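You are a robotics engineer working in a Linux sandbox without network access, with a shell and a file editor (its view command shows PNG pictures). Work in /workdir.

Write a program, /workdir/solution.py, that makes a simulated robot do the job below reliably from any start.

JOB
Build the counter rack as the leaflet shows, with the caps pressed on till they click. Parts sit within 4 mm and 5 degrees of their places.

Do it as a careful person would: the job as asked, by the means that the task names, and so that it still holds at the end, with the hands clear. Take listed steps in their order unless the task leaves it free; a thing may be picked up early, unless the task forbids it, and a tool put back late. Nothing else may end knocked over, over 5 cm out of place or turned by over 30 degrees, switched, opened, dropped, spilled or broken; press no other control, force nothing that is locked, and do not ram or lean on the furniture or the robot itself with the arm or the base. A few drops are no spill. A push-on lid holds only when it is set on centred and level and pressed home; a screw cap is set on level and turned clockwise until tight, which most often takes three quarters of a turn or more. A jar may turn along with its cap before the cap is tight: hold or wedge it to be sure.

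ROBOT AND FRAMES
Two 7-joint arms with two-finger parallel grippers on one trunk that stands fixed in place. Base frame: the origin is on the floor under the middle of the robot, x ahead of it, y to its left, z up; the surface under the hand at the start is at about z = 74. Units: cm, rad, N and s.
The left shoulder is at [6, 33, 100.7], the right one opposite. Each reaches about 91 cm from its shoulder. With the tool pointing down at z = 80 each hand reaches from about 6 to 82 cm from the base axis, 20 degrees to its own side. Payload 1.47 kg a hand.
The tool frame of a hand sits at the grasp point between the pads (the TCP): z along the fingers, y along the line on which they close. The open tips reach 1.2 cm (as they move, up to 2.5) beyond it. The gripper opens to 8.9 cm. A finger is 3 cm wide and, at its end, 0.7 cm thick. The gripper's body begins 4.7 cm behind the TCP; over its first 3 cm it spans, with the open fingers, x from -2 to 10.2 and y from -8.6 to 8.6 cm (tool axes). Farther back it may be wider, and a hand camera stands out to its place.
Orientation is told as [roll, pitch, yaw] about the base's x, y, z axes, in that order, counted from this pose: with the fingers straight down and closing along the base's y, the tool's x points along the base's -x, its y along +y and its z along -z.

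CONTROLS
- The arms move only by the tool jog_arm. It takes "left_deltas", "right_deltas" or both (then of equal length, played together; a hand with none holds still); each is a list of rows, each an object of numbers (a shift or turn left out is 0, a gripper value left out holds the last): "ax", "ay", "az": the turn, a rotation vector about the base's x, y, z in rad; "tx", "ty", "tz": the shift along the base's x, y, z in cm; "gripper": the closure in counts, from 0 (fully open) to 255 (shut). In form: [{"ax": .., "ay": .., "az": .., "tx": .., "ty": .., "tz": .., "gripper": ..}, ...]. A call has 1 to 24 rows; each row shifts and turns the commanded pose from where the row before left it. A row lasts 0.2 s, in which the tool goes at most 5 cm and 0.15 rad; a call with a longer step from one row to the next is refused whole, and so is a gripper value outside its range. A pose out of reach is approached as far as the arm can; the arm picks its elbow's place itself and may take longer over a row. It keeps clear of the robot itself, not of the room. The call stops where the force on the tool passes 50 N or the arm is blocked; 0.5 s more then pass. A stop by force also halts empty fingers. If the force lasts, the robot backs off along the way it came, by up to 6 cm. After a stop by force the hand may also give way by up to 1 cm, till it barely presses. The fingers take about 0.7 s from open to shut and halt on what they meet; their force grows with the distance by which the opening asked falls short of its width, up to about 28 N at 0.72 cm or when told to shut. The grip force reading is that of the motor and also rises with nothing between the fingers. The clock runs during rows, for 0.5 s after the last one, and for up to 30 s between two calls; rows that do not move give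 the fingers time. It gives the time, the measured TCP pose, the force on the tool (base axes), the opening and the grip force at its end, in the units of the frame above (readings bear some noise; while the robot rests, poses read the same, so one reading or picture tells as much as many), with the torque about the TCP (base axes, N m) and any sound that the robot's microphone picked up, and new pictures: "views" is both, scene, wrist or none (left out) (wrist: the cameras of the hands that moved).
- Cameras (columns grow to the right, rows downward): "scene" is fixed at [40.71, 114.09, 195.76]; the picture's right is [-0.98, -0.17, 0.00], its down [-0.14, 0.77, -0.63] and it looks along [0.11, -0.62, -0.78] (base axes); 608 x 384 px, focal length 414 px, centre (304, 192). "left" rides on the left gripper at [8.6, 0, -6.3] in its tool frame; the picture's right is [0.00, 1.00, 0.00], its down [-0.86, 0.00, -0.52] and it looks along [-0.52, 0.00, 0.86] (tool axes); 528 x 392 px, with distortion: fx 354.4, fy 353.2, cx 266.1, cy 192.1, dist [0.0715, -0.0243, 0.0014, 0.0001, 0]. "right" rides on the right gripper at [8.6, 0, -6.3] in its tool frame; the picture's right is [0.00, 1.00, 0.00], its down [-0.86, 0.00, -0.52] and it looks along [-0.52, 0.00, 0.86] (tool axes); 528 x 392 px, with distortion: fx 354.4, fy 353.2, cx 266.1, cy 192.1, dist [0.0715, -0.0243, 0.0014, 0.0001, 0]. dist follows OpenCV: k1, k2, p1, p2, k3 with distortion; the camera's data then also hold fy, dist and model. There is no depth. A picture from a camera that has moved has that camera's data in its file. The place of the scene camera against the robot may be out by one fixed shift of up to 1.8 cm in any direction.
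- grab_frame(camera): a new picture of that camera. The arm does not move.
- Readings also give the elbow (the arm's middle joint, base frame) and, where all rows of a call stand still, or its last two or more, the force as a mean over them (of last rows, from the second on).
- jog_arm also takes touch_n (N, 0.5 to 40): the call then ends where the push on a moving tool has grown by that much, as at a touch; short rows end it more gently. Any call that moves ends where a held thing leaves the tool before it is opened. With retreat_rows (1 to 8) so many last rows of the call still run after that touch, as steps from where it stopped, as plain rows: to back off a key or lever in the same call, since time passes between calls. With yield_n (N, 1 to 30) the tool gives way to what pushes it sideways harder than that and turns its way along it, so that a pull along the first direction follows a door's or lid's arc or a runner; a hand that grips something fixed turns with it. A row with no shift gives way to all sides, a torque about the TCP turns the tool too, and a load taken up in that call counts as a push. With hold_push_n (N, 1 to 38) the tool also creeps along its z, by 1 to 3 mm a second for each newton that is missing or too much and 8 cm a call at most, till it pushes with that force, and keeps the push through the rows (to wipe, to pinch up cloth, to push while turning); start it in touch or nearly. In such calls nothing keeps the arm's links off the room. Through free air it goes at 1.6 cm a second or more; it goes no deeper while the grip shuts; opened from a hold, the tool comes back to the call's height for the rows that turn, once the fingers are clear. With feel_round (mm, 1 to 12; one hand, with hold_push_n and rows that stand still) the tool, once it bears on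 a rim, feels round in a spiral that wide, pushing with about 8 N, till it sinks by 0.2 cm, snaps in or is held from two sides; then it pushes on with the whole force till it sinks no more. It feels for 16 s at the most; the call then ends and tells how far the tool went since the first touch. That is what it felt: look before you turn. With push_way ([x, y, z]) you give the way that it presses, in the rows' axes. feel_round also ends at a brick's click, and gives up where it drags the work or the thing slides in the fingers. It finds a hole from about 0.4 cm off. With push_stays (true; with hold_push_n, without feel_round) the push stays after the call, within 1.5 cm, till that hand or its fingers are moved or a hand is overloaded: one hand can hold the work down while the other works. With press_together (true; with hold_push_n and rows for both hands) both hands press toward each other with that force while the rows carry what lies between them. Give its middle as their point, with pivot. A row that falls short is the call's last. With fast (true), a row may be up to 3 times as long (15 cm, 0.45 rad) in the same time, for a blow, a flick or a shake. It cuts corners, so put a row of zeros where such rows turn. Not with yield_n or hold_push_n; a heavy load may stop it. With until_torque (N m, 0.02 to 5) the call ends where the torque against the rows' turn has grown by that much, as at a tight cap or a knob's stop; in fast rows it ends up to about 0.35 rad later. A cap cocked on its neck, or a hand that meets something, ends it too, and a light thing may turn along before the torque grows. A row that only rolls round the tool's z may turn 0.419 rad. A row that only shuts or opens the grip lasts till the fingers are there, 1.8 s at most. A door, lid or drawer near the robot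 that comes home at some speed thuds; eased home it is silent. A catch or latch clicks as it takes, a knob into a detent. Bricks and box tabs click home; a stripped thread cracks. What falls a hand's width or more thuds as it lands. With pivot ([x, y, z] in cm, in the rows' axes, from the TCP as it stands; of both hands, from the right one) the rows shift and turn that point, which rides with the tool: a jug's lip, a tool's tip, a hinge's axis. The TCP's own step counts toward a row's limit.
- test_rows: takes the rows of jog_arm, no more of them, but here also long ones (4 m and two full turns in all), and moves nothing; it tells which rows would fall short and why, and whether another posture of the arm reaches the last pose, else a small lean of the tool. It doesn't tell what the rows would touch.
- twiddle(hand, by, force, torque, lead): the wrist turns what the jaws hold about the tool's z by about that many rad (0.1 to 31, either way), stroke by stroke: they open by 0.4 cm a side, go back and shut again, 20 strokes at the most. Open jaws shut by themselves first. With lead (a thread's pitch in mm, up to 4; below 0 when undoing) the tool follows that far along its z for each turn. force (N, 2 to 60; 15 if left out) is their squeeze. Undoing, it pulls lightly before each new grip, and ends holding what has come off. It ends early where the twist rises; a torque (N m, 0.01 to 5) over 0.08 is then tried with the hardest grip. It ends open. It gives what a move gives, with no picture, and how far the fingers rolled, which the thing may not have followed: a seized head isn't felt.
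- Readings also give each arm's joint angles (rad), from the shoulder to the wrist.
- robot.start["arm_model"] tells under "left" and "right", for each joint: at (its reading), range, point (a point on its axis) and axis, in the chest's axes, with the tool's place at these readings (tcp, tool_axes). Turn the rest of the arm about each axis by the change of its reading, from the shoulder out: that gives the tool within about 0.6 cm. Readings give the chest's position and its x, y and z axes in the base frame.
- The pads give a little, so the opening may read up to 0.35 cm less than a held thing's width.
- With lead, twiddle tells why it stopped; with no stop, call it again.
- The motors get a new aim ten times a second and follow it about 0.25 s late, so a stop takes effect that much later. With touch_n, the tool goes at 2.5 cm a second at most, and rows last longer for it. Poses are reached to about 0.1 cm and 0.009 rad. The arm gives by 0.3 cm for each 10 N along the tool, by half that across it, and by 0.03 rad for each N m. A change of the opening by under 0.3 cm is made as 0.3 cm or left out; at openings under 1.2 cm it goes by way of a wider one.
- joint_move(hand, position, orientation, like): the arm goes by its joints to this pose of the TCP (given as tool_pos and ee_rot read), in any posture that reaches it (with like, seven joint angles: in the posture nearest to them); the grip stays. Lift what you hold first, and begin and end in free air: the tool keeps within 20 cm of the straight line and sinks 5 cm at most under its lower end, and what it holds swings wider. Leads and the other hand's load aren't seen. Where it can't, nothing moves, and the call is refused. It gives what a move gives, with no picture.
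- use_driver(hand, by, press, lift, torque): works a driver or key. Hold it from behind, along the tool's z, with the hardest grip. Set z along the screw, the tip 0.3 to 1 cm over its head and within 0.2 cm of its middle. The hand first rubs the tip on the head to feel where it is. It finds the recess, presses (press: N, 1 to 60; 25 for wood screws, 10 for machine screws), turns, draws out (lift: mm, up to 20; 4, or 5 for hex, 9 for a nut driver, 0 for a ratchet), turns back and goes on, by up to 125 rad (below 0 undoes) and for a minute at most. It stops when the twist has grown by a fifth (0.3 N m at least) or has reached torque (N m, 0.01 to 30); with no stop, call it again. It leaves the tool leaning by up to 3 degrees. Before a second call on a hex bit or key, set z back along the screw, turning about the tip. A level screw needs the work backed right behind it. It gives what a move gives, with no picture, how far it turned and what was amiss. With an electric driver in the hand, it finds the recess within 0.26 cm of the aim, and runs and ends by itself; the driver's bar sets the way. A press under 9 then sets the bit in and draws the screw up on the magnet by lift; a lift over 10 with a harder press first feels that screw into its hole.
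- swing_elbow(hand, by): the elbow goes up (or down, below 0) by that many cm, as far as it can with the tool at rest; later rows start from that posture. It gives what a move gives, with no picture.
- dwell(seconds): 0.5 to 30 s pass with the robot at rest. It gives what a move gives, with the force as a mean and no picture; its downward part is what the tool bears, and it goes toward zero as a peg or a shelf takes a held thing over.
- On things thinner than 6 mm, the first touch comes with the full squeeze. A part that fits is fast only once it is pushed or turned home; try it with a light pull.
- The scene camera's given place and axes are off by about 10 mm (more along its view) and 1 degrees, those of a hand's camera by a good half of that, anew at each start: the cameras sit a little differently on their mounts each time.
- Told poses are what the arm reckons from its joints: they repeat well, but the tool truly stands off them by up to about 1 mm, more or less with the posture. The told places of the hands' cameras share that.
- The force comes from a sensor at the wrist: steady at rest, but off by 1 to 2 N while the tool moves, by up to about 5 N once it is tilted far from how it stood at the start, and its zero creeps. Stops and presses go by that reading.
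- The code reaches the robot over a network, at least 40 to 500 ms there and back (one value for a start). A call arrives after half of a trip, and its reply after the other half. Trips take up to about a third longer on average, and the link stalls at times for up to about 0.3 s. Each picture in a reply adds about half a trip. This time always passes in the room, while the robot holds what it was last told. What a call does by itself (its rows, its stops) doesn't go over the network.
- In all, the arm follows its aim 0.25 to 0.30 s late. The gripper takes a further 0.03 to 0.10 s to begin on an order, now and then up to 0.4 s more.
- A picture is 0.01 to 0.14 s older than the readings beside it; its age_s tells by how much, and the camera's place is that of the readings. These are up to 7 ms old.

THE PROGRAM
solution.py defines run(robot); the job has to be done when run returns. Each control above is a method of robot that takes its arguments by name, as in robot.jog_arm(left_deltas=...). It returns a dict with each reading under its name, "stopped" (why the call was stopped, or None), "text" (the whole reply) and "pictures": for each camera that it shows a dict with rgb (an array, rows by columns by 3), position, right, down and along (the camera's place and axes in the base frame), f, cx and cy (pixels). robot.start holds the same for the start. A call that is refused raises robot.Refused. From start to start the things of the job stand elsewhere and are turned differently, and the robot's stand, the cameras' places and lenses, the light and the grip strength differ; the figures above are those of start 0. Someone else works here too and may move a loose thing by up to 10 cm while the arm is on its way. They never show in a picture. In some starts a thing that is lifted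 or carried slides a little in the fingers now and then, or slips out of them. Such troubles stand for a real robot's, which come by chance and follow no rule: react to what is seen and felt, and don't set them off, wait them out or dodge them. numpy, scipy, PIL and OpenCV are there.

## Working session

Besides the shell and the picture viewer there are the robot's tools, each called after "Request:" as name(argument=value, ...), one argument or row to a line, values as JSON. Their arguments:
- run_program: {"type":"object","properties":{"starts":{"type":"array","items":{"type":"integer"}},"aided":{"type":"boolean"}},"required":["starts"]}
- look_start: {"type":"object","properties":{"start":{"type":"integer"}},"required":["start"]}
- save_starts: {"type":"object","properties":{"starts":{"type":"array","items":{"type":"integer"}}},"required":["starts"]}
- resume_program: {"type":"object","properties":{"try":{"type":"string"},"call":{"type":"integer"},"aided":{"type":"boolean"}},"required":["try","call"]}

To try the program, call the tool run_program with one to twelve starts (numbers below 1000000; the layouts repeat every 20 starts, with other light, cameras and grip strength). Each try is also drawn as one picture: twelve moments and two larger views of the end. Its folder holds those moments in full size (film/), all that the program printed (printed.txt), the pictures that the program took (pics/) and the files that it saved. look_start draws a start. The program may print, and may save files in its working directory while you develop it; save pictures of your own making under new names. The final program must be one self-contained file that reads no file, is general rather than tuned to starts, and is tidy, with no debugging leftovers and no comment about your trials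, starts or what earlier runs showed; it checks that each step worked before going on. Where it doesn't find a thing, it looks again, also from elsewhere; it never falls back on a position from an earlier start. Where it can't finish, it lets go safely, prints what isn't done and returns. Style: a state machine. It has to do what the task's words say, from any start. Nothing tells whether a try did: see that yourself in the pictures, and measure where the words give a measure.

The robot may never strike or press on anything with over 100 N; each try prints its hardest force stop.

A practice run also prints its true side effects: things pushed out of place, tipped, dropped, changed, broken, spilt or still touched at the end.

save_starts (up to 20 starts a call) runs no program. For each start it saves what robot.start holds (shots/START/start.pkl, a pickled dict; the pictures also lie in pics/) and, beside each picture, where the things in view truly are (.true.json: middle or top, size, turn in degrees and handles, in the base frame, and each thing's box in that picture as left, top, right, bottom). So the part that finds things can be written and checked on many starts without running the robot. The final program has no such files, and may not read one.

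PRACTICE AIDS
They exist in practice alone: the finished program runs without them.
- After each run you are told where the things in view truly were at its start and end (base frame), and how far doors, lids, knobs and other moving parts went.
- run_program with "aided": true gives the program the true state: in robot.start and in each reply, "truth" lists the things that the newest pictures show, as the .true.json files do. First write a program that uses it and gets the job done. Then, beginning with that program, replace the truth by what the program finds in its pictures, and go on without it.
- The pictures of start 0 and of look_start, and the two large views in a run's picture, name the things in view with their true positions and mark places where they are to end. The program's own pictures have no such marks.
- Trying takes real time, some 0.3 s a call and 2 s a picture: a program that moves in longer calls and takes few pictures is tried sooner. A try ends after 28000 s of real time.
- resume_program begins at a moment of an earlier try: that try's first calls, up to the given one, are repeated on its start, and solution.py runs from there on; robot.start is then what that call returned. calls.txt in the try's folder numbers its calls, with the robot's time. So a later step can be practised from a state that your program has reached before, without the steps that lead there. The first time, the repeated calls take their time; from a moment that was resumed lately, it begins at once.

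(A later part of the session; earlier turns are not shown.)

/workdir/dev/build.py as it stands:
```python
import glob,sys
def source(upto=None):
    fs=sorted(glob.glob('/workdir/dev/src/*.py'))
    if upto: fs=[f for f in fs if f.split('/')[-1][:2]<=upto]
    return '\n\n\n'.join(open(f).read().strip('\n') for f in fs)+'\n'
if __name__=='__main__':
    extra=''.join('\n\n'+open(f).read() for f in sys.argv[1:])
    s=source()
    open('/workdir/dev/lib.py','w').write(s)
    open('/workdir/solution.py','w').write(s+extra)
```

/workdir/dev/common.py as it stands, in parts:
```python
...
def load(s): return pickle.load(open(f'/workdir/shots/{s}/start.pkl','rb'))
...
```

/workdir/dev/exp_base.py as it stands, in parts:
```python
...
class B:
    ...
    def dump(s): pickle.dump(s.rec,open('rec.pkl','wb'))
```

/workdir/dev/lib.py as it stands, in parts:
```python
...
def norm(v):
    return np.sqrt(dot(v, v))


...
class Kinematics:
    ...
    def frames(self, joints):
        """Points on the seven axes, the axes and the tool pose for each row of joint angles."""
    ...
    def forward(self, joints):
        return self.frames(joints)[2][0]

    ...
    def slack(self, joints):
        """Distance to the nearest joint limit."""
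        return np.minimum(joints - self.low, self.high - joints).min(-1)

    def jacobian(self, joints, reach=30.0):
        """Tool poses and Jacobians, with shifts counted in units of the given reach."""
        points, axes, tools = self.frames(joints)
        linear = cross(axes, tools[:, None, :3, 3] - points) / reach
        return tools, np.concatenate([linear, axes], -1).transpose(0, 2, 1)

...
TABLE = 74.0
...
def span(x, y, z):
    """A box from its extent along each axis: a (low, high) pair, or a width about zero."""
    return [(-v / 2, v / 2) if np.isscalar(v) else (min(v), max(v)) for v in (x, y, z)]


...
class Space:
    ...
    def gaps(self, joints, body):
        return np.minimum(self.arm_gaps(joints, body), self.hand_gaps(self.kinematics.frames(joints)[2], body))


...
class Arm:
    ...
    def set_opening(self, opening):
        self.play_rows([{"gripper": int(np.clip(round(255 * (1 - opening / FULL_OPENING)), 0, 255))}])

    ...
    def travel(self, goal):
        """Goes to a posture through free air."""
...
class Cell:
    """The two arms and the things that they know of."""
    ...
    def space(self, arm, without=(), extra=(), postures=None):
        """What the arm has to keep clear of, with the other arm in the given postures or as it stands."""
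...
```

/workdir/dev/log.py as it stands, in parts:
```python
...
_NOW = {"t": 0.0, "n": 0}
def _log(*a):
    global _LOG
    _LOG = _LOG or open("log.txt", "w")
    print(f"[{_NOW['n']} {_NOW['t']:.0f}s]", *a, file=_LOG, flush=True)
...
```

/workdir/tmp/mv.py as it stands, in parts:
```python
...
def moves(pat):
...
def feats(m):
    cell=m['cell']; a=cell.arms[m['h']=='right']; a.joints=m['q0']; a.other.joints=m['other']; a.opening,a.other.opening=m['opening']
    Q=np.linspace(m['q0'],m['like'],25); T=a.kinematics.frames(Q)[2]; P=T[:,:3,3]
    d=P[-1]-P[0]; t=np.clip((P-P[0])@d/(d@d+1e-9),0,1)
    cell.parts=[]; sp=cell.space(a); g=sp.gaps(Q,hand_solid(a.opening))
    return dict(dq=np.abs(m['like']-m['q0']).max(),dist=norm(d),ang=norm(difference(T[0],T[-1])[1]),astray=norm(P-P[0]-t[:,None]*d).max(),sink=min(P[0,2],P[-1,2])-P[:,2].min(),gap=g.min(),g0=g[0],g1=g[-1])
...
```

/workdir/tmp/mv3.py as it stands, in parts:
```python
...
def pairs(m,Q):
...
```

```bash
cd /workdir && cat > tmp/exp_moves.py <<'E'
def run(robot):
    cell = Cell(robot); cell.unseen = [np.array([span((24, 110), 220, (TABLE, 99.0)), span((82, 110), 220, (TABLE, 102.0))])]
    cell.random = np.random.default_rng(int(abs(robot.start["left_tool_pos"][0]) * 1000))
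    for arm in cell.arms: arm.set_opening(1.5)
    while _NOW["t"] < 560:
        arm = cell.arms[cell.random.integers(2)]; K = arm.kinematics
        Q = cell.random.uniform(K.low + 0.15, K.high - 0.15, (400, 7))
        Q[:, [0, 2, 4, 6]] = np.clip(arm.joints + cell.random.uniform(-1.6, 1.6, (400, 7)), K.low + .15, K.high - .15)[:, [0, 2, 4, 6]]
        Q[:, 1] = cell.random.uniform(-1, 1.2, 400)
        Q = Q[np.abs(Q - arm.joints).max(1) < 2.5]
        P = K.frames(Q)[2][:, :3, 3]
        Q = Q[(P[:, 0] > 25) & (np.abs(P[:, 1]) < 45) & (P[:, 2] < 140) & (np.abs(Q[:, 0]) < 2) & (np.abs(Q[:, 2]) < 2)]
        if not len(Q): continue
        g = cell.space(arm).gaps(Q, arm.body); Q, g = Q[g > 0.3], g[g > 0.3]
        if not len(Q): continue
        try: arm.travel(Q[np.argmin(g + 6 * cell.random.random(len(g)))])
        except Setback as e: _log("!!", e)
E
python3 dev/build.py dev/log.py tmp/exp_moves.py
```

```text
(no output)
```

Request:
run_program(
  starts=[3,4],
  aided=true,
)

```text
start 3: the program crashed; ended at 1418 s after 2234 calls; force stops 0; side effects: none; picture: runs/020_start3/film.png
truly, at the start (base frame, cm): rack upright middle [56.3, 15.0, 84.7], turned 145.0 degrees; rack beam middle [70.5, -21.2, 75.1], turned 2.0 degrees; rack upright middle [80.7, 50.5, 84.7], turned 31.0 degrees; rack beam middle [69.0, -25.6, 75.1], turned 3.0 degrees; rack upright middle [41.2, 38.0, 84.7], turned -152.0 degrees; rack beam middle [64.7, -30.6, 75.1], turned 2.0 degrees; rack upright middle [56.8, 31.3, 84.7], turned 40.0 degrees; rack beam middle [70.8, -35.8, 75.1], turned -1.0 degrees; rack deck middle [76.4, 26.6, 75.4], turned 6.0 degrees; rack deck middle [65.7, -49.7, 75.4], turned -156.0 degrees; upright cap middle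 [87.3, 2.3, 74.9], turned -120.0 degrees; upright cap middle [56.3, -0.1, 74.9], turned 175.0 degrees; upright cap middle [55.3, -7.2, 74.9], turned -9.0 degrees; upright cap middle [51.2, -1.7, 74.9], turned -1.0 degrees; rack plinth middle [71.0, 0.0, 75.9], turned -90.0 degrees
truly, at the end (base frame, cm): rack upright middle [56.3, 15.0, 84.7], turned 145.0 degrees; rack beam middle [70.5, -21.2, 75.1], turned 2.0 degrees; rack upright middle [80.7, 50.5, 84.7], turned 31.0 degrees; rack beam middle [69.0, -25.6, 75.1], turned 3.0 degrees; rack upright middle [41.2, 38.0, 84.7], turned -152.0 degrees; rack beam middle [64.7, -30.6, 75.1], turned 2.0 degrees; rack upright middle [56.8, 31.3, 84.7], turned 40.0 degrees; rack beam middle [70.8, -35.8, 75.1], turned -1.0 degrees; rack deck middle [76.4, 26.6, 75.4], turned 6.0 degrees; rack deck middle [65.7, -49.7, 75.4], turned -156.0 degrees; upright cap middle [87.3, 2.3, 74.9], turned -120.0 degrees; upright cap middle [56.3, -0.1, 74.9], turned 175.0 degrees; upright cap middle [55.3, -7.2, 74.9], turned -9.0 degrees; upright cap middle [51.2, -1.7, 74.9], turned -1.0 degrees
q0"], mv["like"], q1)
                                            ~~~~^^^^^^^^^^^^^^^^^^^^^^^^^^^^^^^^^^^^^^^^^^^^^^^
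  File "solution.py", line 2757, in _log
    print(f"[{_NOW['n']} {_NOW['t']:.0f}s]", *a, file=_LOG, flush=True)
    ~~~~~^^^^^^^^^^^^^^^^^^^^^^^^^^^^^^^^^^^^^^^^^^^^^^^^^^^^^^^^^^^^^^
    return array2string(a, max_line_width, precision, suppress_small, ' ', "")
    return _array2string(a, options, separator, prefix)
    return f(self, *args, **kwargs)
    format_function = _get_format_function(data, **options)
    return formatdict['float']()
           ~~~~~~~~~~~~~~~~~~~^^
    'float': lambda: FloatingFormat(
                     ~~~~~~~~~~~~~~^
        data, precision, floatmode, suppress, sign, legacy=legacy),
        ^^^^^^^^^^^^^^^^^^^^^^^^^^^^^^^^^^^^^^^^^^^^^^^^^^^^^^^^^^
    self.fillFormat(data)
    ~~~~~~~~~~~~~~~^^^^^^
    max_val = np.max(abs_non_zero)
    return _wrapreduction(a, np.maximum, 'max', axis, None, out,
                          keepdims=keepdims, initial=initial, where=where)
RecursionError: maximum recursion depth exceeded

start 4: the program crashed; ended at 1700 s after 2089 calls; force stops 0; side effects: none; picture: runs/020_start4/film.png
truly, at the start (base frame, cm): rack upright middle [84.7, 40.2, 84.7], turned 102.0 degrees; rack beam middle [58.1, -30.4, 75.1], turned -1.0 degrees; rack upright middle [36.7, 13.2, 84.7], turned -73.0 degrees; rack beam middle [63.6, -36.3, 75.1], turned -1.0 degrees; rack upright middle [52.2, 40.9, 84.7], turned -82.0 degrees; rack beam middle [63.3, -40.2, 75.1], turned 2.0 degrees; rack upright middle [44.5, 25.8, 84.7], turned -139.0 degrees; rack beam middle [59.7, -44.5, 75.1], turned -1.0 degrees; rack deck middle [74.5, 16.0, 75.4], turned 2.0 degrees; rack deck middle [51.9, -56.3, 75.4], turned 178.0 degrees; upright cap middle [46.2, 7.5, 74.9], turned 121.0 degrees; upright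 cap middle [84.8, -16.9, 74.9], turned 170.0 degrees; upright cap middle [52.4, 1.1, 74.9], turned -80.0 degrees; upright cap middle [50.5, -12.0, 74.9], turned -171.0 degrees; rack plinth middle [66.0, -10.0, 75.9], turned -90.0 degrees
truly, at the end (base frame, cm): rack upright middle [84.7, 40.2, 84.7], turned 102.0 degrees; rack beam middle [58.1, -30.4, 75.1], turned -1.0 degrees; rack upright middle [36.7, 13.2, 84.7], turned -73.0 degrees; rack beam middle [63.6, -36.3, 75.1], turned -1.0 degrees; rack upright middle [52.2, 40.9, 84.7], turned -82.0 degrees; rack beam middle [63.3, -40.2, 75.1], turned 2.0 degrees; rack upright middle [44.5, 25.8, 84.7], turned -139.0 degrees; rack beam middle [59.7, -44.5, 75.1], turned -1.0 degrees; rack deck middle [74.5, 16.0, 75.4], turned 2.0 degrees; rack deck middle [51.9, -56.3, 75.4], turned 178.0 degrees; upright cap middle [46.2, 7.5, 74.9], turned 121.0 degrees; upright cap middle [84.8, -16.9, 74.9], turned 170.0 degrees; upright cap middle [52.4, 1.1, 74.9], turned -80.0 degrees; upright cap middle [50.5, -12.0, 74.9], turned -171.0 degrees
q0"], mv["like"], q1)
                                            ~~~~^^^^^^^^^^^^^^^^^^^^^^^^^^^^^^^^^^^^^^^^^^^^^^^
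  File "solution.py", line 2757, in _log
    print(f"[{_NOW['n']} {_NOW['t']:.0f}s]", *a, file=_LOG, flush=True)
    ~~~~~^^^^^^^^^^^^^^^^^^^^^^^^^^^^^^^^^^^^^^^^^^^^^^^^^^^^^^^^^^^^^^
    return array2string(a, max_line_width, precision, suppress_small, ' ', "")
    return _array2string(a, options, separator, prefix)
    return f(self, *args, **kwargs)
    format_function = _get_format_function(data, **options)
    return formatdict['float']()
           ~~~~~~~~~~~~~~~~~~~^^
    'float': lambda: FloatingFormat(
                     ~~~~~~~~~~~~~~^
        data, precision, floatmode, suppress, sign, legacy=legacy),
        ^^^^^^^^^^^^^^^^^^^^^^^^^^^^^^^^^^^^^^^^^^^^^^^^^^^^^^^^^^
    self.fillFormat(data)
    ~~~~~~~~~~~~~~~^^^^^^
    max_val = np.max(abs_non_zero)
    return _wrapreduction(a, np.maximum, 'max', axis, None, out,
                          keepdims=keepdims, initial=initial, where=where)
RecursionError: maximum recursion depth exceeded
```

```bash
cd /workdir/tmp && cat > mv5.py <<'E'
from mv3 import *
M=[]
for run in ('020_start3','020_start4'):
    A=moves(run); ref=0
    for k,m in enumerate(A):
        if sum(x['q1'] is None for x in A[max(0,k-30):k])>12: print(run,'loop from',k,m['n']); [print(x['h'],x['q0'],x['like'],x['q1']) for x in A[k+20:k+25]]; break
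        M.append(m)
print(len(M))
bad=lambda m: m['q1'] is None or np.abs(m['q1']-m['like']).max()>.3
seen=set()
for i,m in enumerate(M):
    if bad(m) and not (M[i-1]['q1'] is None or M[i-2]['q1'] is None):
        p=pairs(m,np.linspace(m['q0'],m['like'],12)); f=feats(m)
        print(m['run'][-1],m['n'],'REF' if m['q1'] is None else 'o%.1f'%np.abs(m['q1']-m['like']).max(),m['q0'].round(1),m['like'].round(1),*['%s %.1f>%.1f'%(k[0],p[k][0],p[k].min()) for k in ('self','fold','other')],'as %.0f sk %.1f'%(f['astray'],f['sink']))
E
python3 mv5.py | sed -e 's/  */ /g' -e 's/\[ /[/g' -e 's/\([[ -]\)0\./\1./g'
```

```text
020_start3 loop from 295 263
left [-.75 -.11 1. 1.75 -2.89 .68 1.97] [-.86 -.13 1.1 1.75 -2.9 .67 2. ] [-.75 -.11 1. 1.75 -2.89 .68 1.97]
left [-.75 -.11 1. 1.75 -2.89 .68 1.97] [-.97 -.15 1.19 1.74 -2.9 .66 2.03] None
left [-.75 -.11 1. 1.75 -2.89 .68 1.97] [-.86 -.13 1.1 1.75 -2.9 .67 2. ] [-.75 -.11 1. 1.75 -2.89 .68 1.97]
left [-.75 -.11 1. 1.75 -2.89 .68 1.97] [-.97 -.15 1.19 1.74 -2.9 .66 2.03] None
left [-.75 -.11 1. 1.75 -2.89 .68 1.97] [-.86 -.13 1.1 1.75 -2.9 .67 2. ] [-.75 -.11 1. 1.75 -2.89 .68 1.97]
020_start4 loop from 136 109
left [.9 .97 -.21 .42 -1.42 1.24 2.89] [.87 1. -.06 .36 -1.54 1.27 2.87] [.9 .97 -.21 .42 -1.42 1.24 2.89]
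left [.9 .97 -.21 .42 -1.42 1.24 2.89] [.84 1.03 .09 .3 -1.66 1.3 2.85] None
left [.9 .97 -.21 .42 -1.42 1.24 2.89] [.87 1. -.06 .36 -1.54 1.27 2.87] [.9 .97 -.21 .42 -1.42 1.24 2.89]
left [.9 .97 -.21 .42 -1.42 1.24 2.89] [.84 1.03 .09 .3 -1.66 1.3 2.85] None
left [.9 .97 -.21 .42 -1.42 1.24 2.89] [.87 1. -.06 .36 -1.54 1.27 2.87] [.9 .97 -.21 .42 -1.42 1.24 2.89]
431
3 13 REF [-.2 .6 -1.1 .6 . 1.2 -2.8] [.4 1. -1.1 .3 -.6 1. -2.9] s 6.1>6.1 f 30.3>30.2 o 12.7>2.9 as 6 sk .0
3 15 REF [.5 1. -1.2 .4 -.5 .9 -2.9] [.5 .9 -1.1 .5 -.7 1. -2.9] s 6.7>6.6 f 30.4>30.4 o 3.6>1.1 as 0 sk .0
3 21 REF [-.5 .3 .6 1.7 1.5 2. -2.1] [-1. .6 .7 1.8 1.7 2.6 -1.8] s 4.5>1.4 f 25.4>24.1 o 21.6>21.6 as 2 sk .0
3 23 REF [-.7 .4 .6 1.8 1.6 2.3 -1.9] [-1. .6 .7 1.8 1.7 2.6 -1.8] s 2.9>1.4 f 24.8>24.1 o 30.0>30.0 as 1 sk .0
3 41 REF [.1 .3 -1.1 1. 1.5 2.3 -1.2] [.7 -. -1.3 1.6 1.5 1.6 -1.5] s 3.1>3.1 f 28.5>23.3 o 30.0>30.0 as 3 sk .0
3 45 REF [1.2 .4 -1.1 1.2 1.8 .8 -1.9] [1.1 1. -.7 .2 2.2 .7 -2. ] s 7.4>7.4 f 27.2>27.2 o 20.3>1.2 as 6 sk .0
3 70 REF [-.5 .3 .6 1.8 2.6 1.2 -.6] [-.4 1. 1.1 1. 2.9 1.1 -. ] s 8.0>7.0 f 21.9>21.9 o 30.0>29.0 as 6 sk .0
3 88 o0.5 [. .5 -1. .5 1. 2. .8] [-.1 1. -.6 .1 1. 2.9 1.2] s 4.1>0.5 f 29.8>28.8 o 30.0>30.0 as 4 sk .0
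3 94 o0.8 [-.4 .1 -.5 1. . 2.4 1. ] [.5 -. -1.1 1.2 .6 2.1 .6] s 3.1>3.1 f 29.6>27.9 o 30.0>30.0 as 2 sk .4
3 96 o0.3 [-.4 .8 .6 .6 -.6 2.2 2.3] [.2 .7 1. .2 -.7 2.8 1.8] s 4.8>0.6 f 30.7>29.8 o 30.0>22.4 as 4 sk .0
3 111 REF [-.7 -.2 1. 1.8 .5 1.2 1. ] [-.1 -.6 .6 1.8 .5 1.6 .5] s 6.9>4.9 f 21.9>21.9 o 5.7>1.0 as 1 sk .0
3 125 REF [-.7 .5 1.1 1.7 1.4 1.3 .7] [-.8 .9 1.4 1.8 1.5 1.3 .5] s 6.2>5.8 f 22.1>21.6 o 3.4>2.4 as 1 sk .0
3 131 o0.3 [.1 -.1 .4 .6 .1 2. 2.1] [.3 -. -. 1. -.3 2.6 1.6] s 4.4>1.1 f 30.3>29.8 o 10.6>7.9 as 4 sk .0
3 151 o1.5 [-.4 .5 .8 1.6 .9 2.2 -2.9] [-.7 .6 .7 1.7 1.1 2.1 -2.9] s 4.3>4.3 f 26.9>25.5 o 22.2>22.2 as 1 sk .0
3 153 REF [-.4 .9 1.5 .2 .6 2.3 .8] [-.4 1.2 1.8 .3 .9 2.6 .7] s 3.2>2.1 f 29.3>29.3 o 30.0>30.0 as 1 sk .0
3 169 o0.5 [-. .2 .3 .5 .8 2.6 2.1] [.3 .1 -.3 .7 1.1 1.9 1.7] s 2.9>2.9 f 29.9>29.6 o 4.3>4.3 as 3 sk .0
3 172 REF [-.2 .1 .2 .7 1. 1.9 1.7] [-.5 -.1 .6 1.6 1.2 .8 1.6] s 4.0>4.0 f 29.6>24.3 o 30.0>30.0 as 5 sk .0
3 183 o0.9 [.2 -.2 .5 2.1 .5 -.1 -2.2] [.3 .6 1. 1.4 .4 -.6 -1.6] s 7.8>6.1 f 19.6>19.6 o 9.2>1.3 as 2 sk .0
3 186 o3.4 [-.4 .1 .1 2. -1. -.4 .8] [.4 -.8 -1.4 2.8 -2.3 -1.2 1. ] s 7.2>2.3 f 19.5>4.0 o 30.0>30.0 as 7 sk .0
3 199 o3.7 [-1.3 .8 1.9 2.5 -.1 -. 2.8] [-1.1 1.1 1.7 1.4 -1.5 -.3 2.9] s 7.5>6.9 f 13.4>13.4 o 15.7>12.4 as 8 sk .0
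3 204 o1.1 [1. .3 -2.2 1.3 1.6 2.3 2. ] [1. .2 -2. 1.8 1.6 2.7 1.6] s 3.3>0.8 f 26.4>21.7 o 30.0>30.0 as 1 sk .0
3 206 o0.5 [. .7 .2 .5 .7 1.8 -.4] [-.1 1. 1.1 .1 .3 1. .5] s 4.3>4.3 f 30.6>29.0 o 30.0>30.0 as 6 sk .0
3 207 REF [.1 -.1 -.8 1.8 1.4 2.4 1.7] [.3 . -.5 1.9 2.1 1.5 1.4] s 2.0>2.0 f 21.7>20.9 o 30.0>30.0 as 2 sk .0
3 230 REF [.2 -.3 .7 2. -1.3 2. 1.5] [.1 -.3 .3 2.8 -2.2 2.1 1.4] s 3.5>3.1 f 19.2>4.0 o 19.3>19.3 as 3 sk .0
3 232 o0.9 [.1 -.3 .5 2.4 -1.7 2.1 1.4] [.1 -.3 .3 2.8 -2.2 2.1 1.4] s 3.3>3.1 f 13.0>4.0 o 30.0>30.0 as 1 sk .0
3 239 REF [-.4 .5 .6 1.4 -1.1 1.6 2.7] [-.8 .2 1.3 2.1 -1.7 2.5 2.9] s 4.8>0.6 f 26.1>17.7 o 30.0>30.0 as 3 sk .0
3 251 REF [-.8 . 1. 1.8 -2.2 1.6 2.4] [-1. -.2 1.2 1.7 -2.9 .7 2. ] s 5.3>5.3 f 21.7>21.7 o 6.2>1.3 as 5 sk .0
4 6 o0.6 [1.5 .1 -.6 .7 -1. 1.9 -2.8] [.7 .9 -.2 .1 -.3 1.9 -2.9] s 3.8>3.8 f 31.0>29.0 o 25.7>7.1 as 7 sk .0
4 10 REF [.5 .6 .3 .7 -.6 1.7 -2.7] [-. 1.1 .3 .4 -1.8 .8 -2.7] s 4.5>4.5 f 30.8>30.7 o 12.5>12.5 as 5 sk .0
4 12 REF [.3 .9 .3 .5 -1.2 1.3 -2.7] [-. 1.1 .3 .4 -1.8 .8 -2.7] s 5.9>5.9 f 30.9>30.7 o 21.4>21.4 as 2 sk .0
4 14 REF [.1 .5 -.1 1.2 -1.5 . -2.9] [.2 1.1 .4 .4 -2.6 .4 -2.9] s 7.5>7.5 f 27.5>27.5 o 30.0>25.9 as 3 sk 1.4
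4 19 REF [.9 .5 .4 1. -1.4 1.6 -2.8] [1.2 .4 .3 1.6 -1.8 2.5 -2.7] s 4.8>1.6 f 30.5>26.6 o 5.0>3.2 as 2 sk 1.2
4 33 REF [-.4 -.1 .7 1.5 -2.3 -.3 -2.9] [-1.2 -.3 1.2 1.7 -1.5 .2 -2.3] s 6.6>6.6 f 27.3>25.6 o 2.9>2.9 as 4 sk .0
4 37 REF [.5 -.1 -.4 2. -2.7 .4 -2.9] [-. -.7 -.1 2.9 -2.9 1.5 -2.9] s 8.0>7.0 f 19.8>4.9 o 27.3>27.3 as 4 sk .0
4 48 o0.7 [.6 .6 -1.7 .9 -1.6 -1.2 .1] [1.2 .3 -1.4 2.3 -.5 -.8 1.1] s 3.5>3.5 f 28.9>15.6 o 30.0>30.0 as 4 sk .0
4 53 REF [.4 . .1 1.1 .6 1.7 -.1] [.7 .8 .9 .3 -.4 1.1 -.9] s 5.1>5.1 f 29.9>29.7 o 18.0>5.6 as 2 sk .2
4 55 o0.5 [.6 .7 .7 .5 -.2 1. -.9] [.4 1. 1.4 .6 -.6 .6 -1.3] s 7.3>7.3 f 30.2>30.0 o 7.2>0.8 as 2 sk .0
4 60 REF [.6 .3 -.2 1.9 -2.4 1.2 -1.8] [1.5 .1 -.9 2.3 -1.9 2.2 -2.5] s 6.5>3.0 f 23.4>17.0 o 14.0>5.4 as 2 sk .0
4 84 REF [1.3 .5 -.9 1.5 1.3 .7 .9] [2. .8 -1.2 1.1 .6 1.4 1.1] s 8.2>6.0 f 27.4>27.4 o 22.1>4.4 as 4 sk .0
4 92 REF [.9 .4 -.5 2. -.4 -.5 2.9] [1. 1. .3 .5 -1.2 .7 2.6] s 6.2>6.2 f 20.4>20.4 o 30.0>0.4 as 7 sk .8
4 96 REF [-1. .5 1.2 .4 1.3 1.9 . ] [.1 .2 .6 1.1 .6 1.9 -.9] s 4.5>4.5 f 29.6>28.2 o 9.2>0.5 as 9 sk .0
4 105 REF [1. 1. .3 .6 -1.1 .8 2.6] [.8 1.1 .3 .2 -2. 1.4 2.9] s 7.0>5.5 f 29.7>29.2 o 4.8>1.3 as 5 sk .0
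```

```bash
cd /workdir/tmp && cat > mv6.py <<'E'
from mv3 import *
M=moves('020_start3')[:270]+moves('020_start4')[:118]+moves('015*')
bad=lambda m: m['q1'] is None or np.abs(m['q1']-m['like']).max()>.3
R=[]
for i,m in enumerate(M):
    if M[i-1]['q1'] is None or M[i-2]['q1'] is None: continue
    p=pairs(m,np.linspace(m['q0'],m['like'],10)); f=feats(m); K=m['cell'].arms[m['h']=='right'].kinematics
    T0,T=K.forward(m['q0']),K.forward(m['like']); sv=np.linalg.svd(K.jacobian(np.linspace(m['q0'],m['like'],10))[1])[1][:,-1]
    R.append(dict(n=m['run'][2]+m['run'][-1]+'/%d'%m['n'],bad=bad(m),ref=m['q1'] is None,q4=m['like'][3],q6=m['like'][5],q6s=m['q0'][5],q4s=m['q0'][3],slack=K.slack(m['like']),other=p['other'].min(),self=p['self'].min(),x=T[0,3],z=T[2,3],dq=f['dq'],sv=sv[-1],svmin=sv.min(),up=T[2,2],up0=T0[2,2],P0=T0[:3,3],P=T[:3,3],h=m['h']))
pickle.dump(R,open('R.pkl','wb'))
E
python3 mv6.py; python3 - <<'E'
import pickle,numpy as np
np.set_printoptions(precision=2,suppress=True,linewidth=200)
R=pickle.load(open('/workdir/tmp/R.pkl','rb')); F={k:np.array([r[k] for r in R]) for k in R[0]}
def tab(k,edges,s=True):
    print(k,*['%g:%d/%d'%(a,(F['bad']&w).sum(),w.sum()) for a,b in zip(edges,edges[1:]) for w in [(F[k]>=a)&(F[k]<b)&s]])
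def alltabs(s=True):
    tab('q4',[0,.3,.5,.7,1,1.5,2.5,2.75,4],s); tab('q6',[-2,-1.1,-.9,-.5,1.5,1.8,2,2.2,2.5,4],s); tab('slack',[0,.17,.25,.4,9],s); tab('other',[-9,1,2,3,4,6,99],s); tab('x',[0,30,50,70,80,90,120],s); tab('dq',[0,.3,.5,.8,1.2,3],s); tab('sv',[0,.03,.06,.1,.15,.2,1],s); tab('up',[-1,-.5,0,.3,.6,1.1],s); tab('z',[0,100,110,120,130,200],s)
alltabs()
s=(F['q4']>.7)&(F['q4']<2.75)&(F['q6']<2)&(F['q6']>-.9)&(F['other']>3); print(); alltabs(s)
for r in R:
    if r['bad'] and s[R.index(r)]: print({k:(round(float(v),2) if isinstance(v,float) else v) for k,v in r.items() if k!='bad'})
E
```

```text
q4 0:6/12 0.3:6/16 0.5:3/27 0.7:0/41 1:7/144 1.5:14/416 2.5:1/47 2.75:4/11
q6 -2:2/14 -1.1:0/15 -0.9:2/45 -0.5:18/429 1.5:2/72 1.8:3/32 2:4/33 2.2:1/30 2.5:9/44
slack 0:11/56 0.17:1/18 0.25:7/43 0.4:22/597
other -9:3/23 1:4/25 2:3/45 3:1/85 4:4/103 6:26/433
x 0:3/37 30:20/261 50:10/354 70:1/46 80:4/12 90:3/4
dq 0:1/65 0.3:6/51 0.5:12/165 0.8:17/189 1.2:5/244
sv 0:7/19 0.03:2/29 0.06:6/45 0.1:3/56 0.15:4/84 0.2:19/481
up -1:9/411 -0.5:9/201 0:10/56 0.3:5/22 0.6:8/24
z 0:0/164 100:2/210 110:7/134 120:16/86 130:16/120

q4 0:0/0 0.3:0/0 0.5:0/0 0.7:0/22 1:3/86 1.5:4/325 2.5:0/35 2.75:0/0
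q6 -2:0/0 -1.1:0/0 -0.9:1/37 -0.5:5/351 1.5:1/61 1.8:0/19 2:0/0 2.2:0/0 2.5:0/0
slack 0:2/17 0.17:0/7 0.25:0/8 0.4:5/436
other -9:0/0 1:0/0 2:0/0 3:0/74 4:1/87 6:6/307
x 0:1/10 30:0/140 50:4/276 70:1/35 80:1/7 90:0/0
dq 0:0/26 0.3:0/26 0.5:2/102 0.8:3/117 1.2:2/197
sv 0:1/4 0.03:0/8 0.06:1/17 0.1:0/33 0.15:1/61 0.2:4/345
up -1:1/305 -0.5:3/126 0:0/23 0.3:2/9 0.6:1/5
z 0:0/141 100:1/170 110:1/82 120:0/37 130:5/38
{'n': '03/41', 'ref': True, 'q4': 1.64, 'q6': 1.65, 'q6s': 2.29, 'q4s': 1.0, 'slack': 1.46, 'other': 30.0, 'self': 3.06, 'x': 57.59, 'z': 134.08, 'dq': 0.64, 'sv': 0.09, 'svmin': 0.09, 'up': -0.03, 'up0': -0.48, 'P0': array([ 48.97, -38.53, 138.85]), 'P': array([ 57.59, -39.36, 134.08]), 'h': 'right'}
{'n': '03/70', 'ref': True, 'q4': 1.02, 'q6': 1.08, 'q6s': 1.23, 'q4s': 1.83, 'slack': 0.15, 'other': 29.02, 'self': 6.97, 'x': 85.22, 'z': 135.96, 'dq': 0.81, 'sv': 0.25, 'svmin': 0.25, 'up': 0.73, 'up0': 0.61, 'P0': array([ 72.99, -21.51, 128.13]), 'P': array([ 85.22, -30.15, 135.96]), 'h': 'right'}
{'n': '03/172', 'ref': True, 'q4': 1.55, 'q6': 0.78, 'q6s': 1.88, 'q4s': 0.69, 'slack': 1.49, 'other': 30.0, 'self': 3.97, 'x': 62.08, 'z': 139.63, 'dq': 1.1, 'sv': 0.28, 'svmin': 0.11, 'up': -0.19, 'up0': -0.54, 'P0': array([ 38.46,  -9.66, 151.35]), 'P': array([ 62.08, -10.31, 139.63]), 'h': 'right'}
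{'n': '03/199', 'ref': False, 'q4': 1.44, 'q6': -0.26, 'q6s': -0.04, 'q4s': 2.48, 'slack': 0.15, 'other': 11.96, 'self': 6.89, 'x': 72.8, 'z': 137.85, 'dq': 1.33, 'sv': 0.02, 'svmin': 0.02, 'up': 0.38, 'up0': -0.4, 'P0': array([ 48.63,   0.1 , 108.81]), 'P': array([ 72.8 , -33.85, 137.85]), 'h': 'right'}
{'n': '03/207', 'ref': True, 'q4': 1.86, 'q6': 1.46, 'q6s': 2.38, 'q4s': 1.78, 'slack': 0.94, 'other': 30.0, 'self': 1.99, 'x': 63.61, 'z': 133.96, 'dq': 0.92, 'sv': 0.42, 'svmin': 0.3, 'up': 0.44, 'up0': 0.04, 'P0': array([ 37.39, -36.07, 133.16]), 'P': array([ 63.61, -21.35, 133.96]), 'h': 'right'}
{'n': '04/48', 'ref': False, 'q4': 2.28, 'q6': -0.81, 'q6s': -1.2, 'q4s': 0.91, 'slack': 0.84, 'other': 30.0, 'self': 3.46, 'x': 66.92, 'z': 115.38, 'dq': 1.37, 'sv': 0.17, 'svmin': 0.1, 'up': -0.09, 'up0': -0.35, 'P0': array([ 66.64,  33.04, 134.26]), 'P': array([ 66.92,  26.89, 115.38]), 'h': 'left'}
{'n': '04/84', 'ref': True, 'q4': 1.09, 'q6': 1.43, 'q6s': 0.74, 'q4s': 1.53, 'slack': 1.08, 'other': 4.36, 'self': 6.0, 'x': 26.47, 'z': 104.83, 'dq': 0.73, 'sv': 0.2, 'svmin': 0.2, 'up': -0.96, 'up0': -0.57, 'P0': array([ 59.26, -15.82, 111.96]), 'P': array([ 26.47, -29.12, 104.83]), 'h': 'left'}
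```

```bash
cd /workdir/tmp && python3 - <<'E'
from mv3 import *
M=moves('020_start3')[:270]+moves('020_start4')[:118]
rows=[(np.abs(m['like']-m['q0']).max(), m['q1'] is None, m['q1'] is not None and np.abs(m['q1']-m['like']).max()>.3, M[i-1]['q1'] is None or M[i-2]['q1'] is None) for i,m in enumerate(M)]
A=np.array(rows,float)
for lo,hi in ((0,.1),(.1,.2),(.2,.3),(.3,.45),(.45,.7),(.7,1.2),(1.2,3)):
    for post in (0,1):
        s=(A[:,0]>=lo)&(A[:,0]<hi)&(A[:,3]==post); print(lo,hi,'post' if post else 'fresh',s.sum(),'ref',int(A[s,1].sum()),'other',int(A[s,2].sum()),end='   |   ')
    print()
for i,m in enumerate(M):
    if rows[i][0]<.3 and (rows[i][1] or rows[i][2]):
        p=pairs(m,np.linspace(m['q0'],m['like'],4)); print(m['q0'].round(1),(m['like']-m['q0']),'REF' if rows[i][1] else m['q1']-m['like'],'s %.1f o %.1f'%(p['self'].min(),p['other'].min()))
K=M[0]['cell'].arms[0].kinematics
for q4 in (.3,.4,.5,.6,.7,.8,1.,1.2):
    p=K.frames(np.array([0,0,0,q4,0,0,0.]))[0][0]; print(q4,round(norm(p[4]-p[0])-K.upper-K.fore,2),end='; ')
E
```

```text
0 0.1 fresh 5 ref 0 other 0   |   0 0.1 post 6 ref 3 other 0   |   
0.1 0.2 fresh 16 ref 1 other 0   |   0.1 0.2 post 11 ref 3 other 0   |   
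0.2 0.3 fresh 21 ref 0 other 0   |   0.2 0.3 post 17 ref 2 other 0   |   
0.3 0.45 fresh 22 ref 2 other 2   |   0.3 0.45 post 22 ref 4 other 1   |   
0.45 0.7 fresh 76 ref 6 other 5   |   0.45 0.7 post 20 ref 6 other 2   |   
0.7 1.2 fresh 121 ref 15 other 5   |   0.7 1.2 post 7 ref 1 other 0   |   
1.2 3 fresh 44 ref 1 other 3   |   1.2 3 post 0 ref 0 other 0   |   
[ 0.5  1.  -1.2  0.4 -0.5  0.9 -2.9] [ 0.04 -0.08  0.13  0.07 -0.19  0.06 -0.  ] REF s 6.6 o 1.1
[ 0.5  1.  -1.2  0.4 -0.5  0.9 -2.9] [ 0.02 -0.04  0.07  0.03 -0.09  0.03 -0.  ] REF s 6.6 o 2.3
[-0.4 -0.4  0.8  1.8  0.5  1.4  0.8] [ 0.24 -0.19 -0.17 -0.02  0.01  0.21 -0.27] REF s 4.9 o 1.0
[-0.3 -0.5  0.7  1.8  0.5  1.5  0.6] [ 0.13 -0.09 -0.09 -0.01  0.    0.1  -0.13] REF s 4.9 o 1.0
[-0.2 -0.5  0.7  1.8  0.5  1.6  0.6] [ 0.05 -0.05 -0.03 -0.    0.01  0.06 -0.08] REF s 4.9 o 1.1
[ 1.8  0.7 -1.1  1.2  0.7  1.2  1.1] [ 0.17  0.12 -0.12 -0.11 -0.15  0.18  0.05] REF s 6.0 o 4.4
[ 1.9  0.8 -1.1  1.2  0.6  1.3  1.1] [ 0.1   0.08 -0.11 -0.06 -0.03  0.11  0.01] REF s 6.0 o 4.4
[ 1.9  0.8 -1.1  1.1  0.5  1.4  1.1] [ 0.07  0.06 -0.1  -0.03  0.02  0.06 -0.01] REF s 6.0 o 4.4
[-0.2  0.3  0.8  0.9  0.8  1.9 -0.6] [ 0.27 -0.06 -0.15  0.2  -0.17 -0.01 -0.23] REF s 5.6 o 0.3
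0.3 -0.08; 0.4 -0.0; 0.5 -0.08; 0.6 -0.32; 0.7 -0.72; 0.8 -1.28; 1.0 -2.88; 1.2 -5.09; 
```

```bash
cd /workdir && wc -l dev/src/*.py && cat dev/src/00_head.py dev/src/10_geometry.py dev/src/20_kinematics.py
```

```text
    15 dev/src/00_head.py
    91 dev/src/10_geometry.py
   111 dev/src/20_kinematics.py
   171 dev/src/30_parts.py
    26 dev/src/35_hand.py
   112 dev/src/40_camera.py
   177 dev/src/45_fit.py
   137 dev/src/50_collision.py
   208 dev/src/52_detect.py
   131 dev/src/55_motion.py
   262 dev/src/60_robot.py
    81 dev/src/62_grasps.py
   178 dev/src/64_places.py
   234 dev/src/66_routes.py
   248 dev/src/70_sight.py
   234 dev/src/72_skills.py
   297 dev/src/80_machine.py
  2713 total
"""Builds the counter rack: uprights, lower beams, lower deck, upper beams, upper deck, caps.

Lengths are in cm, angles in rad and poses are 4 x 4 matrices in the robot's base frame.
"""
import itertools
import math
from collections import namedtuple
from enum import Enum, auto
from functools import cache

import cv2
import numpy as np
from scipy.sparse.csgraph import dijkstra
from scipy.spatial.distance import cdist
from scipy.spatial.transform import Rotation
# --------------------------------------------------------------------------------------
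# Geometry
# --------------------------------------------------------------------------------------

X, Y, Z = np.eye(3)
DEG = math.pi / 180
TOOL_DOWN = np.diag([-1.0, 1.0, -1.0])


def norm(v):
    return np.sqrt(dot(v, v))


def dot(a, b):
    return np.einsum("...i,...i->...", a, b)


def cross(a, b):
    return np.stack([a[..., 1] * b[..., 2] - a[..., 2] * b[..., 1],
                     a[..., 2] * b[..., 0] - a[..., 0] * b[..., 2],
                     a[..., 0] * b[..., 1] - a[..., 1] * b[..., 0]], -1)


def unit(v):
    v = np.asarray(v, float)
    return v / np.maximum(norm(v), 1e-12)[..., None]


def wrap(angle):
    return (angle + math.pi) % (2 * math.pi) - math.pi


def turn(vector):
    """Rotation matrix of a rotation vector."""
    return Rotation.from_rotvec(vector).as_matrix()


def turn_vector(matrix):
    return Rotation.from_matrix(matrix).as_rotvec()


def pose(position=(0, 0, 0), rotation=np.eye(3)):
    position, rotation = np.asarray(position, float), np.asarray(rotation, float)
    out = np.zeros(np.broadcast_shapes(position.shape[:-1], rotation.shape[:-2]) + (4, 4))
    out[..., :3, :3], out[..., :3, 3], out[..., 3, 3] = rotation, position, 1
    return out


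def inverse(frame):
    back = np.swapaxes(frame[..., :3, :3], -1, -2)
    return pose(-(back @ frame[..., :3, 3:])[..., 0], back)


def apply(frame, points):
    return np.asarray(points, float) @ frame[:3, :3].T + frame[:3, 3]


def shifted(frame, shift):
    out = frame.copy()
    out[..., :3, 3] += shift
    return out


def turned(frame, vector, centre):
    """The frame after a turn about a point, both given in the base frame."""
    rotation = turn(vector)
    return pose(centre - rotation @ centre, rotation) @ frame


def difference(a, b):
    """Shift and rotation vector that take frame a to frame b."""
    return b[..., :3, 3] - a[..., :3, 3], turn_vector(b[..., :3, :3] @ np.swapaxes(a[..., :3, :3], -1, -2))


def between(a, b, share):
    shift, spin = difference(a, b)
    return pose(a[:3, 3] + share * shift, turn(share * spin) @ a[:3, :3])


def axes_from(approach, closing):
    """Tool rotation with z along the approach and y along the closing line."""
    approach, closing = np.broadcast_arrays(unit(approach), unit(closing))
    return np.stack([cross(closing, approach), closing, approach], -1)


def heading(angle):
    return np.stack([np.cos(angle), np.sin(angle), np.zeros_like(angle, float)], -1)


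def yaw_of(vector):
    return np.arctan2(vector[..., 1], vector[..., 0])
# --------------------------------------------------------------------------------------
# Arm kinematics
# --------------------------------------------------------------------------------------

def signed_angle(a, b, axis):
    return np.arctan2(dot(cross(a, b), axis), dot(a, b))


class Kinematics:
    """Forward and closed-form inverse kinematics of one arm, from the robot's own arm model."""

    def __init__(self, model, chest):
        self.zero = np.array(model["at"])
        self.low, self.high = np.array(model["range"]).T
        self.points = apply(chest, model["point"])
        self.axes = unit(np.array(model["axis"]) @ chest[:3, :3].T)
        tool_axes = Rotation.from_matrix(np.array(model["tool_axes"]).T).as_matrix()
        self.tool = chest @ pose(model["tcp"], tool_axes)
        self.skews = np.array([np.cross(np.eye(3), axis) for axis in self.axes])
        self.shoulder, elbow, wrist = self.points[[0, 3, 4]]
        self.upper, self.fore = norm(elbow - self.shoulder), norm(wrist - elbow)
        self.upper_lean = signed_angle(elbow - self.shoulder, self.axes[2], self.axes[3])
        self.fore_lean = signed_angle(wrist - elbow, self.axes[4], self.axes[3])
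        self.bend = np.sign(signed_angle(elbow - self.shoulder, wrist - elbow, self.axes[3]))
        self.wrist_in_tool = apply(inverse(self.tool), wrist)
        self.axes_in_tool = self.axes[5:] @ self.tool[:3, :3]
        self.offset = self.zero - self.angles_between(self.axes, self.tool[:3, 1])

    @staticmethod
    def angles_between(axes, closing):
        """Each joint's angle, up to a constant, from the axes on either side of it."""
        before = np.concatenate([np.broadcast_to(X, axes[..., :1, :].shape), axes[..., :-1, :]], -2)
        after = np.concatenate([axes[..., 1:, :], closing[..., None, :]], -2)
        return signed_angle(before, after, axes)

    def frames(self, joints):
        """Points on the seven axes, the axes and the tool pose for each row of joint angles."""
        change = np.atleast_2d(joints) - self.zero
        count = len(change)
        sines, versines = np.sin(change)[..., None, None], 1 - np.cos(change)[..., None, None]
        steps = np.eye(3) + sines * self.skews + versines * (self.skews @ self.skews)
        points, axes = np.empty((count, 7, 3)), np.empty((count, 7, 3))
        rotation, point = np.broadcast_to(np.eye(3), (count, 3, 3)), self.points[0]
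        links = np.diff(np.vstack([self.points, self.tool[:3, 3]]), axis=0)
        for k in range(7):
            rotation = rotation @ steps[:, k]
            points[:, k], axes[:, k] = point, rotation @ self.axes[k]
            point = point + rotation @ links[k]
        return points, axes, pose(point, rotation @ self.tool[:3, :3])

    def forward(self, joints):
        return self.frames(joints)[2][0]

    def solve(self, tools, samples=60, margin=0.12):
        """All postures for the tool poses, sampled over the last joint: (pose index, joints)."""
        tools = tools.reshape(-1, 4, 4)
        last = np.linspace(self.low[6] + margin, self.high[6] - margin, samples)
        back = turn(np.outer(self.zero[6] - last, self.axes_in_tool[1]))
        rotations = tools[:, :3, :3]
        spans = (np.einsum("nij,kj->nki", rotations, back @ self.wrist_in_tool)
                 + (tools[:, :3, 3] - self.shoulder)[:, None])
        lengths = norm(spans)
        index, sample = np.nonzero((lengths < self.upper + self.fore - 0.02) & (lengths > 15))
        length = lengths[index, sample]
        line = spans[index, sample] / length[:, None]
        axis6 = np.einsum("nij,nj->ni", rotations[index], (back @ self.axes_in_tool[0])[sample])
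        spread = self.upper ** 2 - self.fore ** 2
        upper = self.upper_lean - self.bend * np.arccos((length ** 2 + spread) / (2 * length * self.upper))
        fore = self.fore_lean + self.bend * np.arccos((length ** 2 - spread) / (2 * length * self.fore))
        along = dot(axis6, line)
        share = -along / (np.tan(fore) * np.sqrt(np.maximum(1 - along ** 2, 1e-9)))
        keep = np.tile(np.nonzero(np.abs(share) < 1)[0], 4)
        index, line, axis6, upper, fore, share = (v[keep] for v in (index, line, axis6, upper, fore, share))
        swivel, flip = np.repeat([[1, 1], [1, -1], [-1, 1], [-1, -1]], len(keep) // 4, 0).T
        across = unit(axis6 - along[keep, None] * line)
        side = share[:, None] * across + (swivel * np.sqrt(1 - share ** 2))[:, None] * cross(line, across)
        axes = np.empty((len(keep), 7, 3))
        axes[:, 0] = self.axes[0]
        axes[:, 2] = np.cos(upper)[:, None] * line + np.sin(upper)[:, None] * side
        axes[:, 1] = flip[:, None] * unit(cross(axes[:, 0], axes[:, 2]))
        axes[:, 3] = cross(line, side)
        axes[:, 4] = np.cos(fore)[:, None] * line + np.sin(fore)[:, None] * side
        axes[:, 5] = axis6
        axes[:, 6] = rotations[index] @ self.axes_in_tool[1]
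        middle = (self.low + self.high) / 2
        joints = middle + wrap(self.angles_between(axes, rotations[index, :, 1]) + self.offset - middle)
        good = self.slack(joints) > margin - 1e-3
        return index[good], joints[good]

    def slack(self, joints):
        """Distance to the nearest joint limit."""
        return np.minimum(joints - self.low, self.high - joints).min(-1)

    def jacobian(self, joints, reach=30.0):
        """Tool poses and Jacobians, with shifts counted in units of the given reach."""
        points, axes, tools = self.frames(joints)
        linear = cross(axes, tools[:, None, :3, 3] - points) / reach
        return tools, np.concatenate([linear, axes], -1).transpose(0, 2, 1)

    def follow(self, joints, tools, rounds=3, reach=30.0):
        """The nearest postures that reach the tool poses, and by how much each falls short."""
        joints = np.array(joints, float, ndmin=2)
        for k in range(rounds + 1):
            now, jacobian = self.jacobian(joints, reach)
            shift, spin = difference(now, tools)
            error = np.concatenate([shift / reach, spin], -1)
            if k == rounds:
                return joints, norm(error) * reach
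            transposed = jacobian.transpose(0, 2, 1)
            step = (transposed @ np.linalg.solve(jacobian @ transposed + 2e-4 * np.eye(6), error[..., None]))[..., 0]
            joints = joints + step / np.maximum(1, np.abs(step).max(-1, keepdims=True) / 0.4)
```

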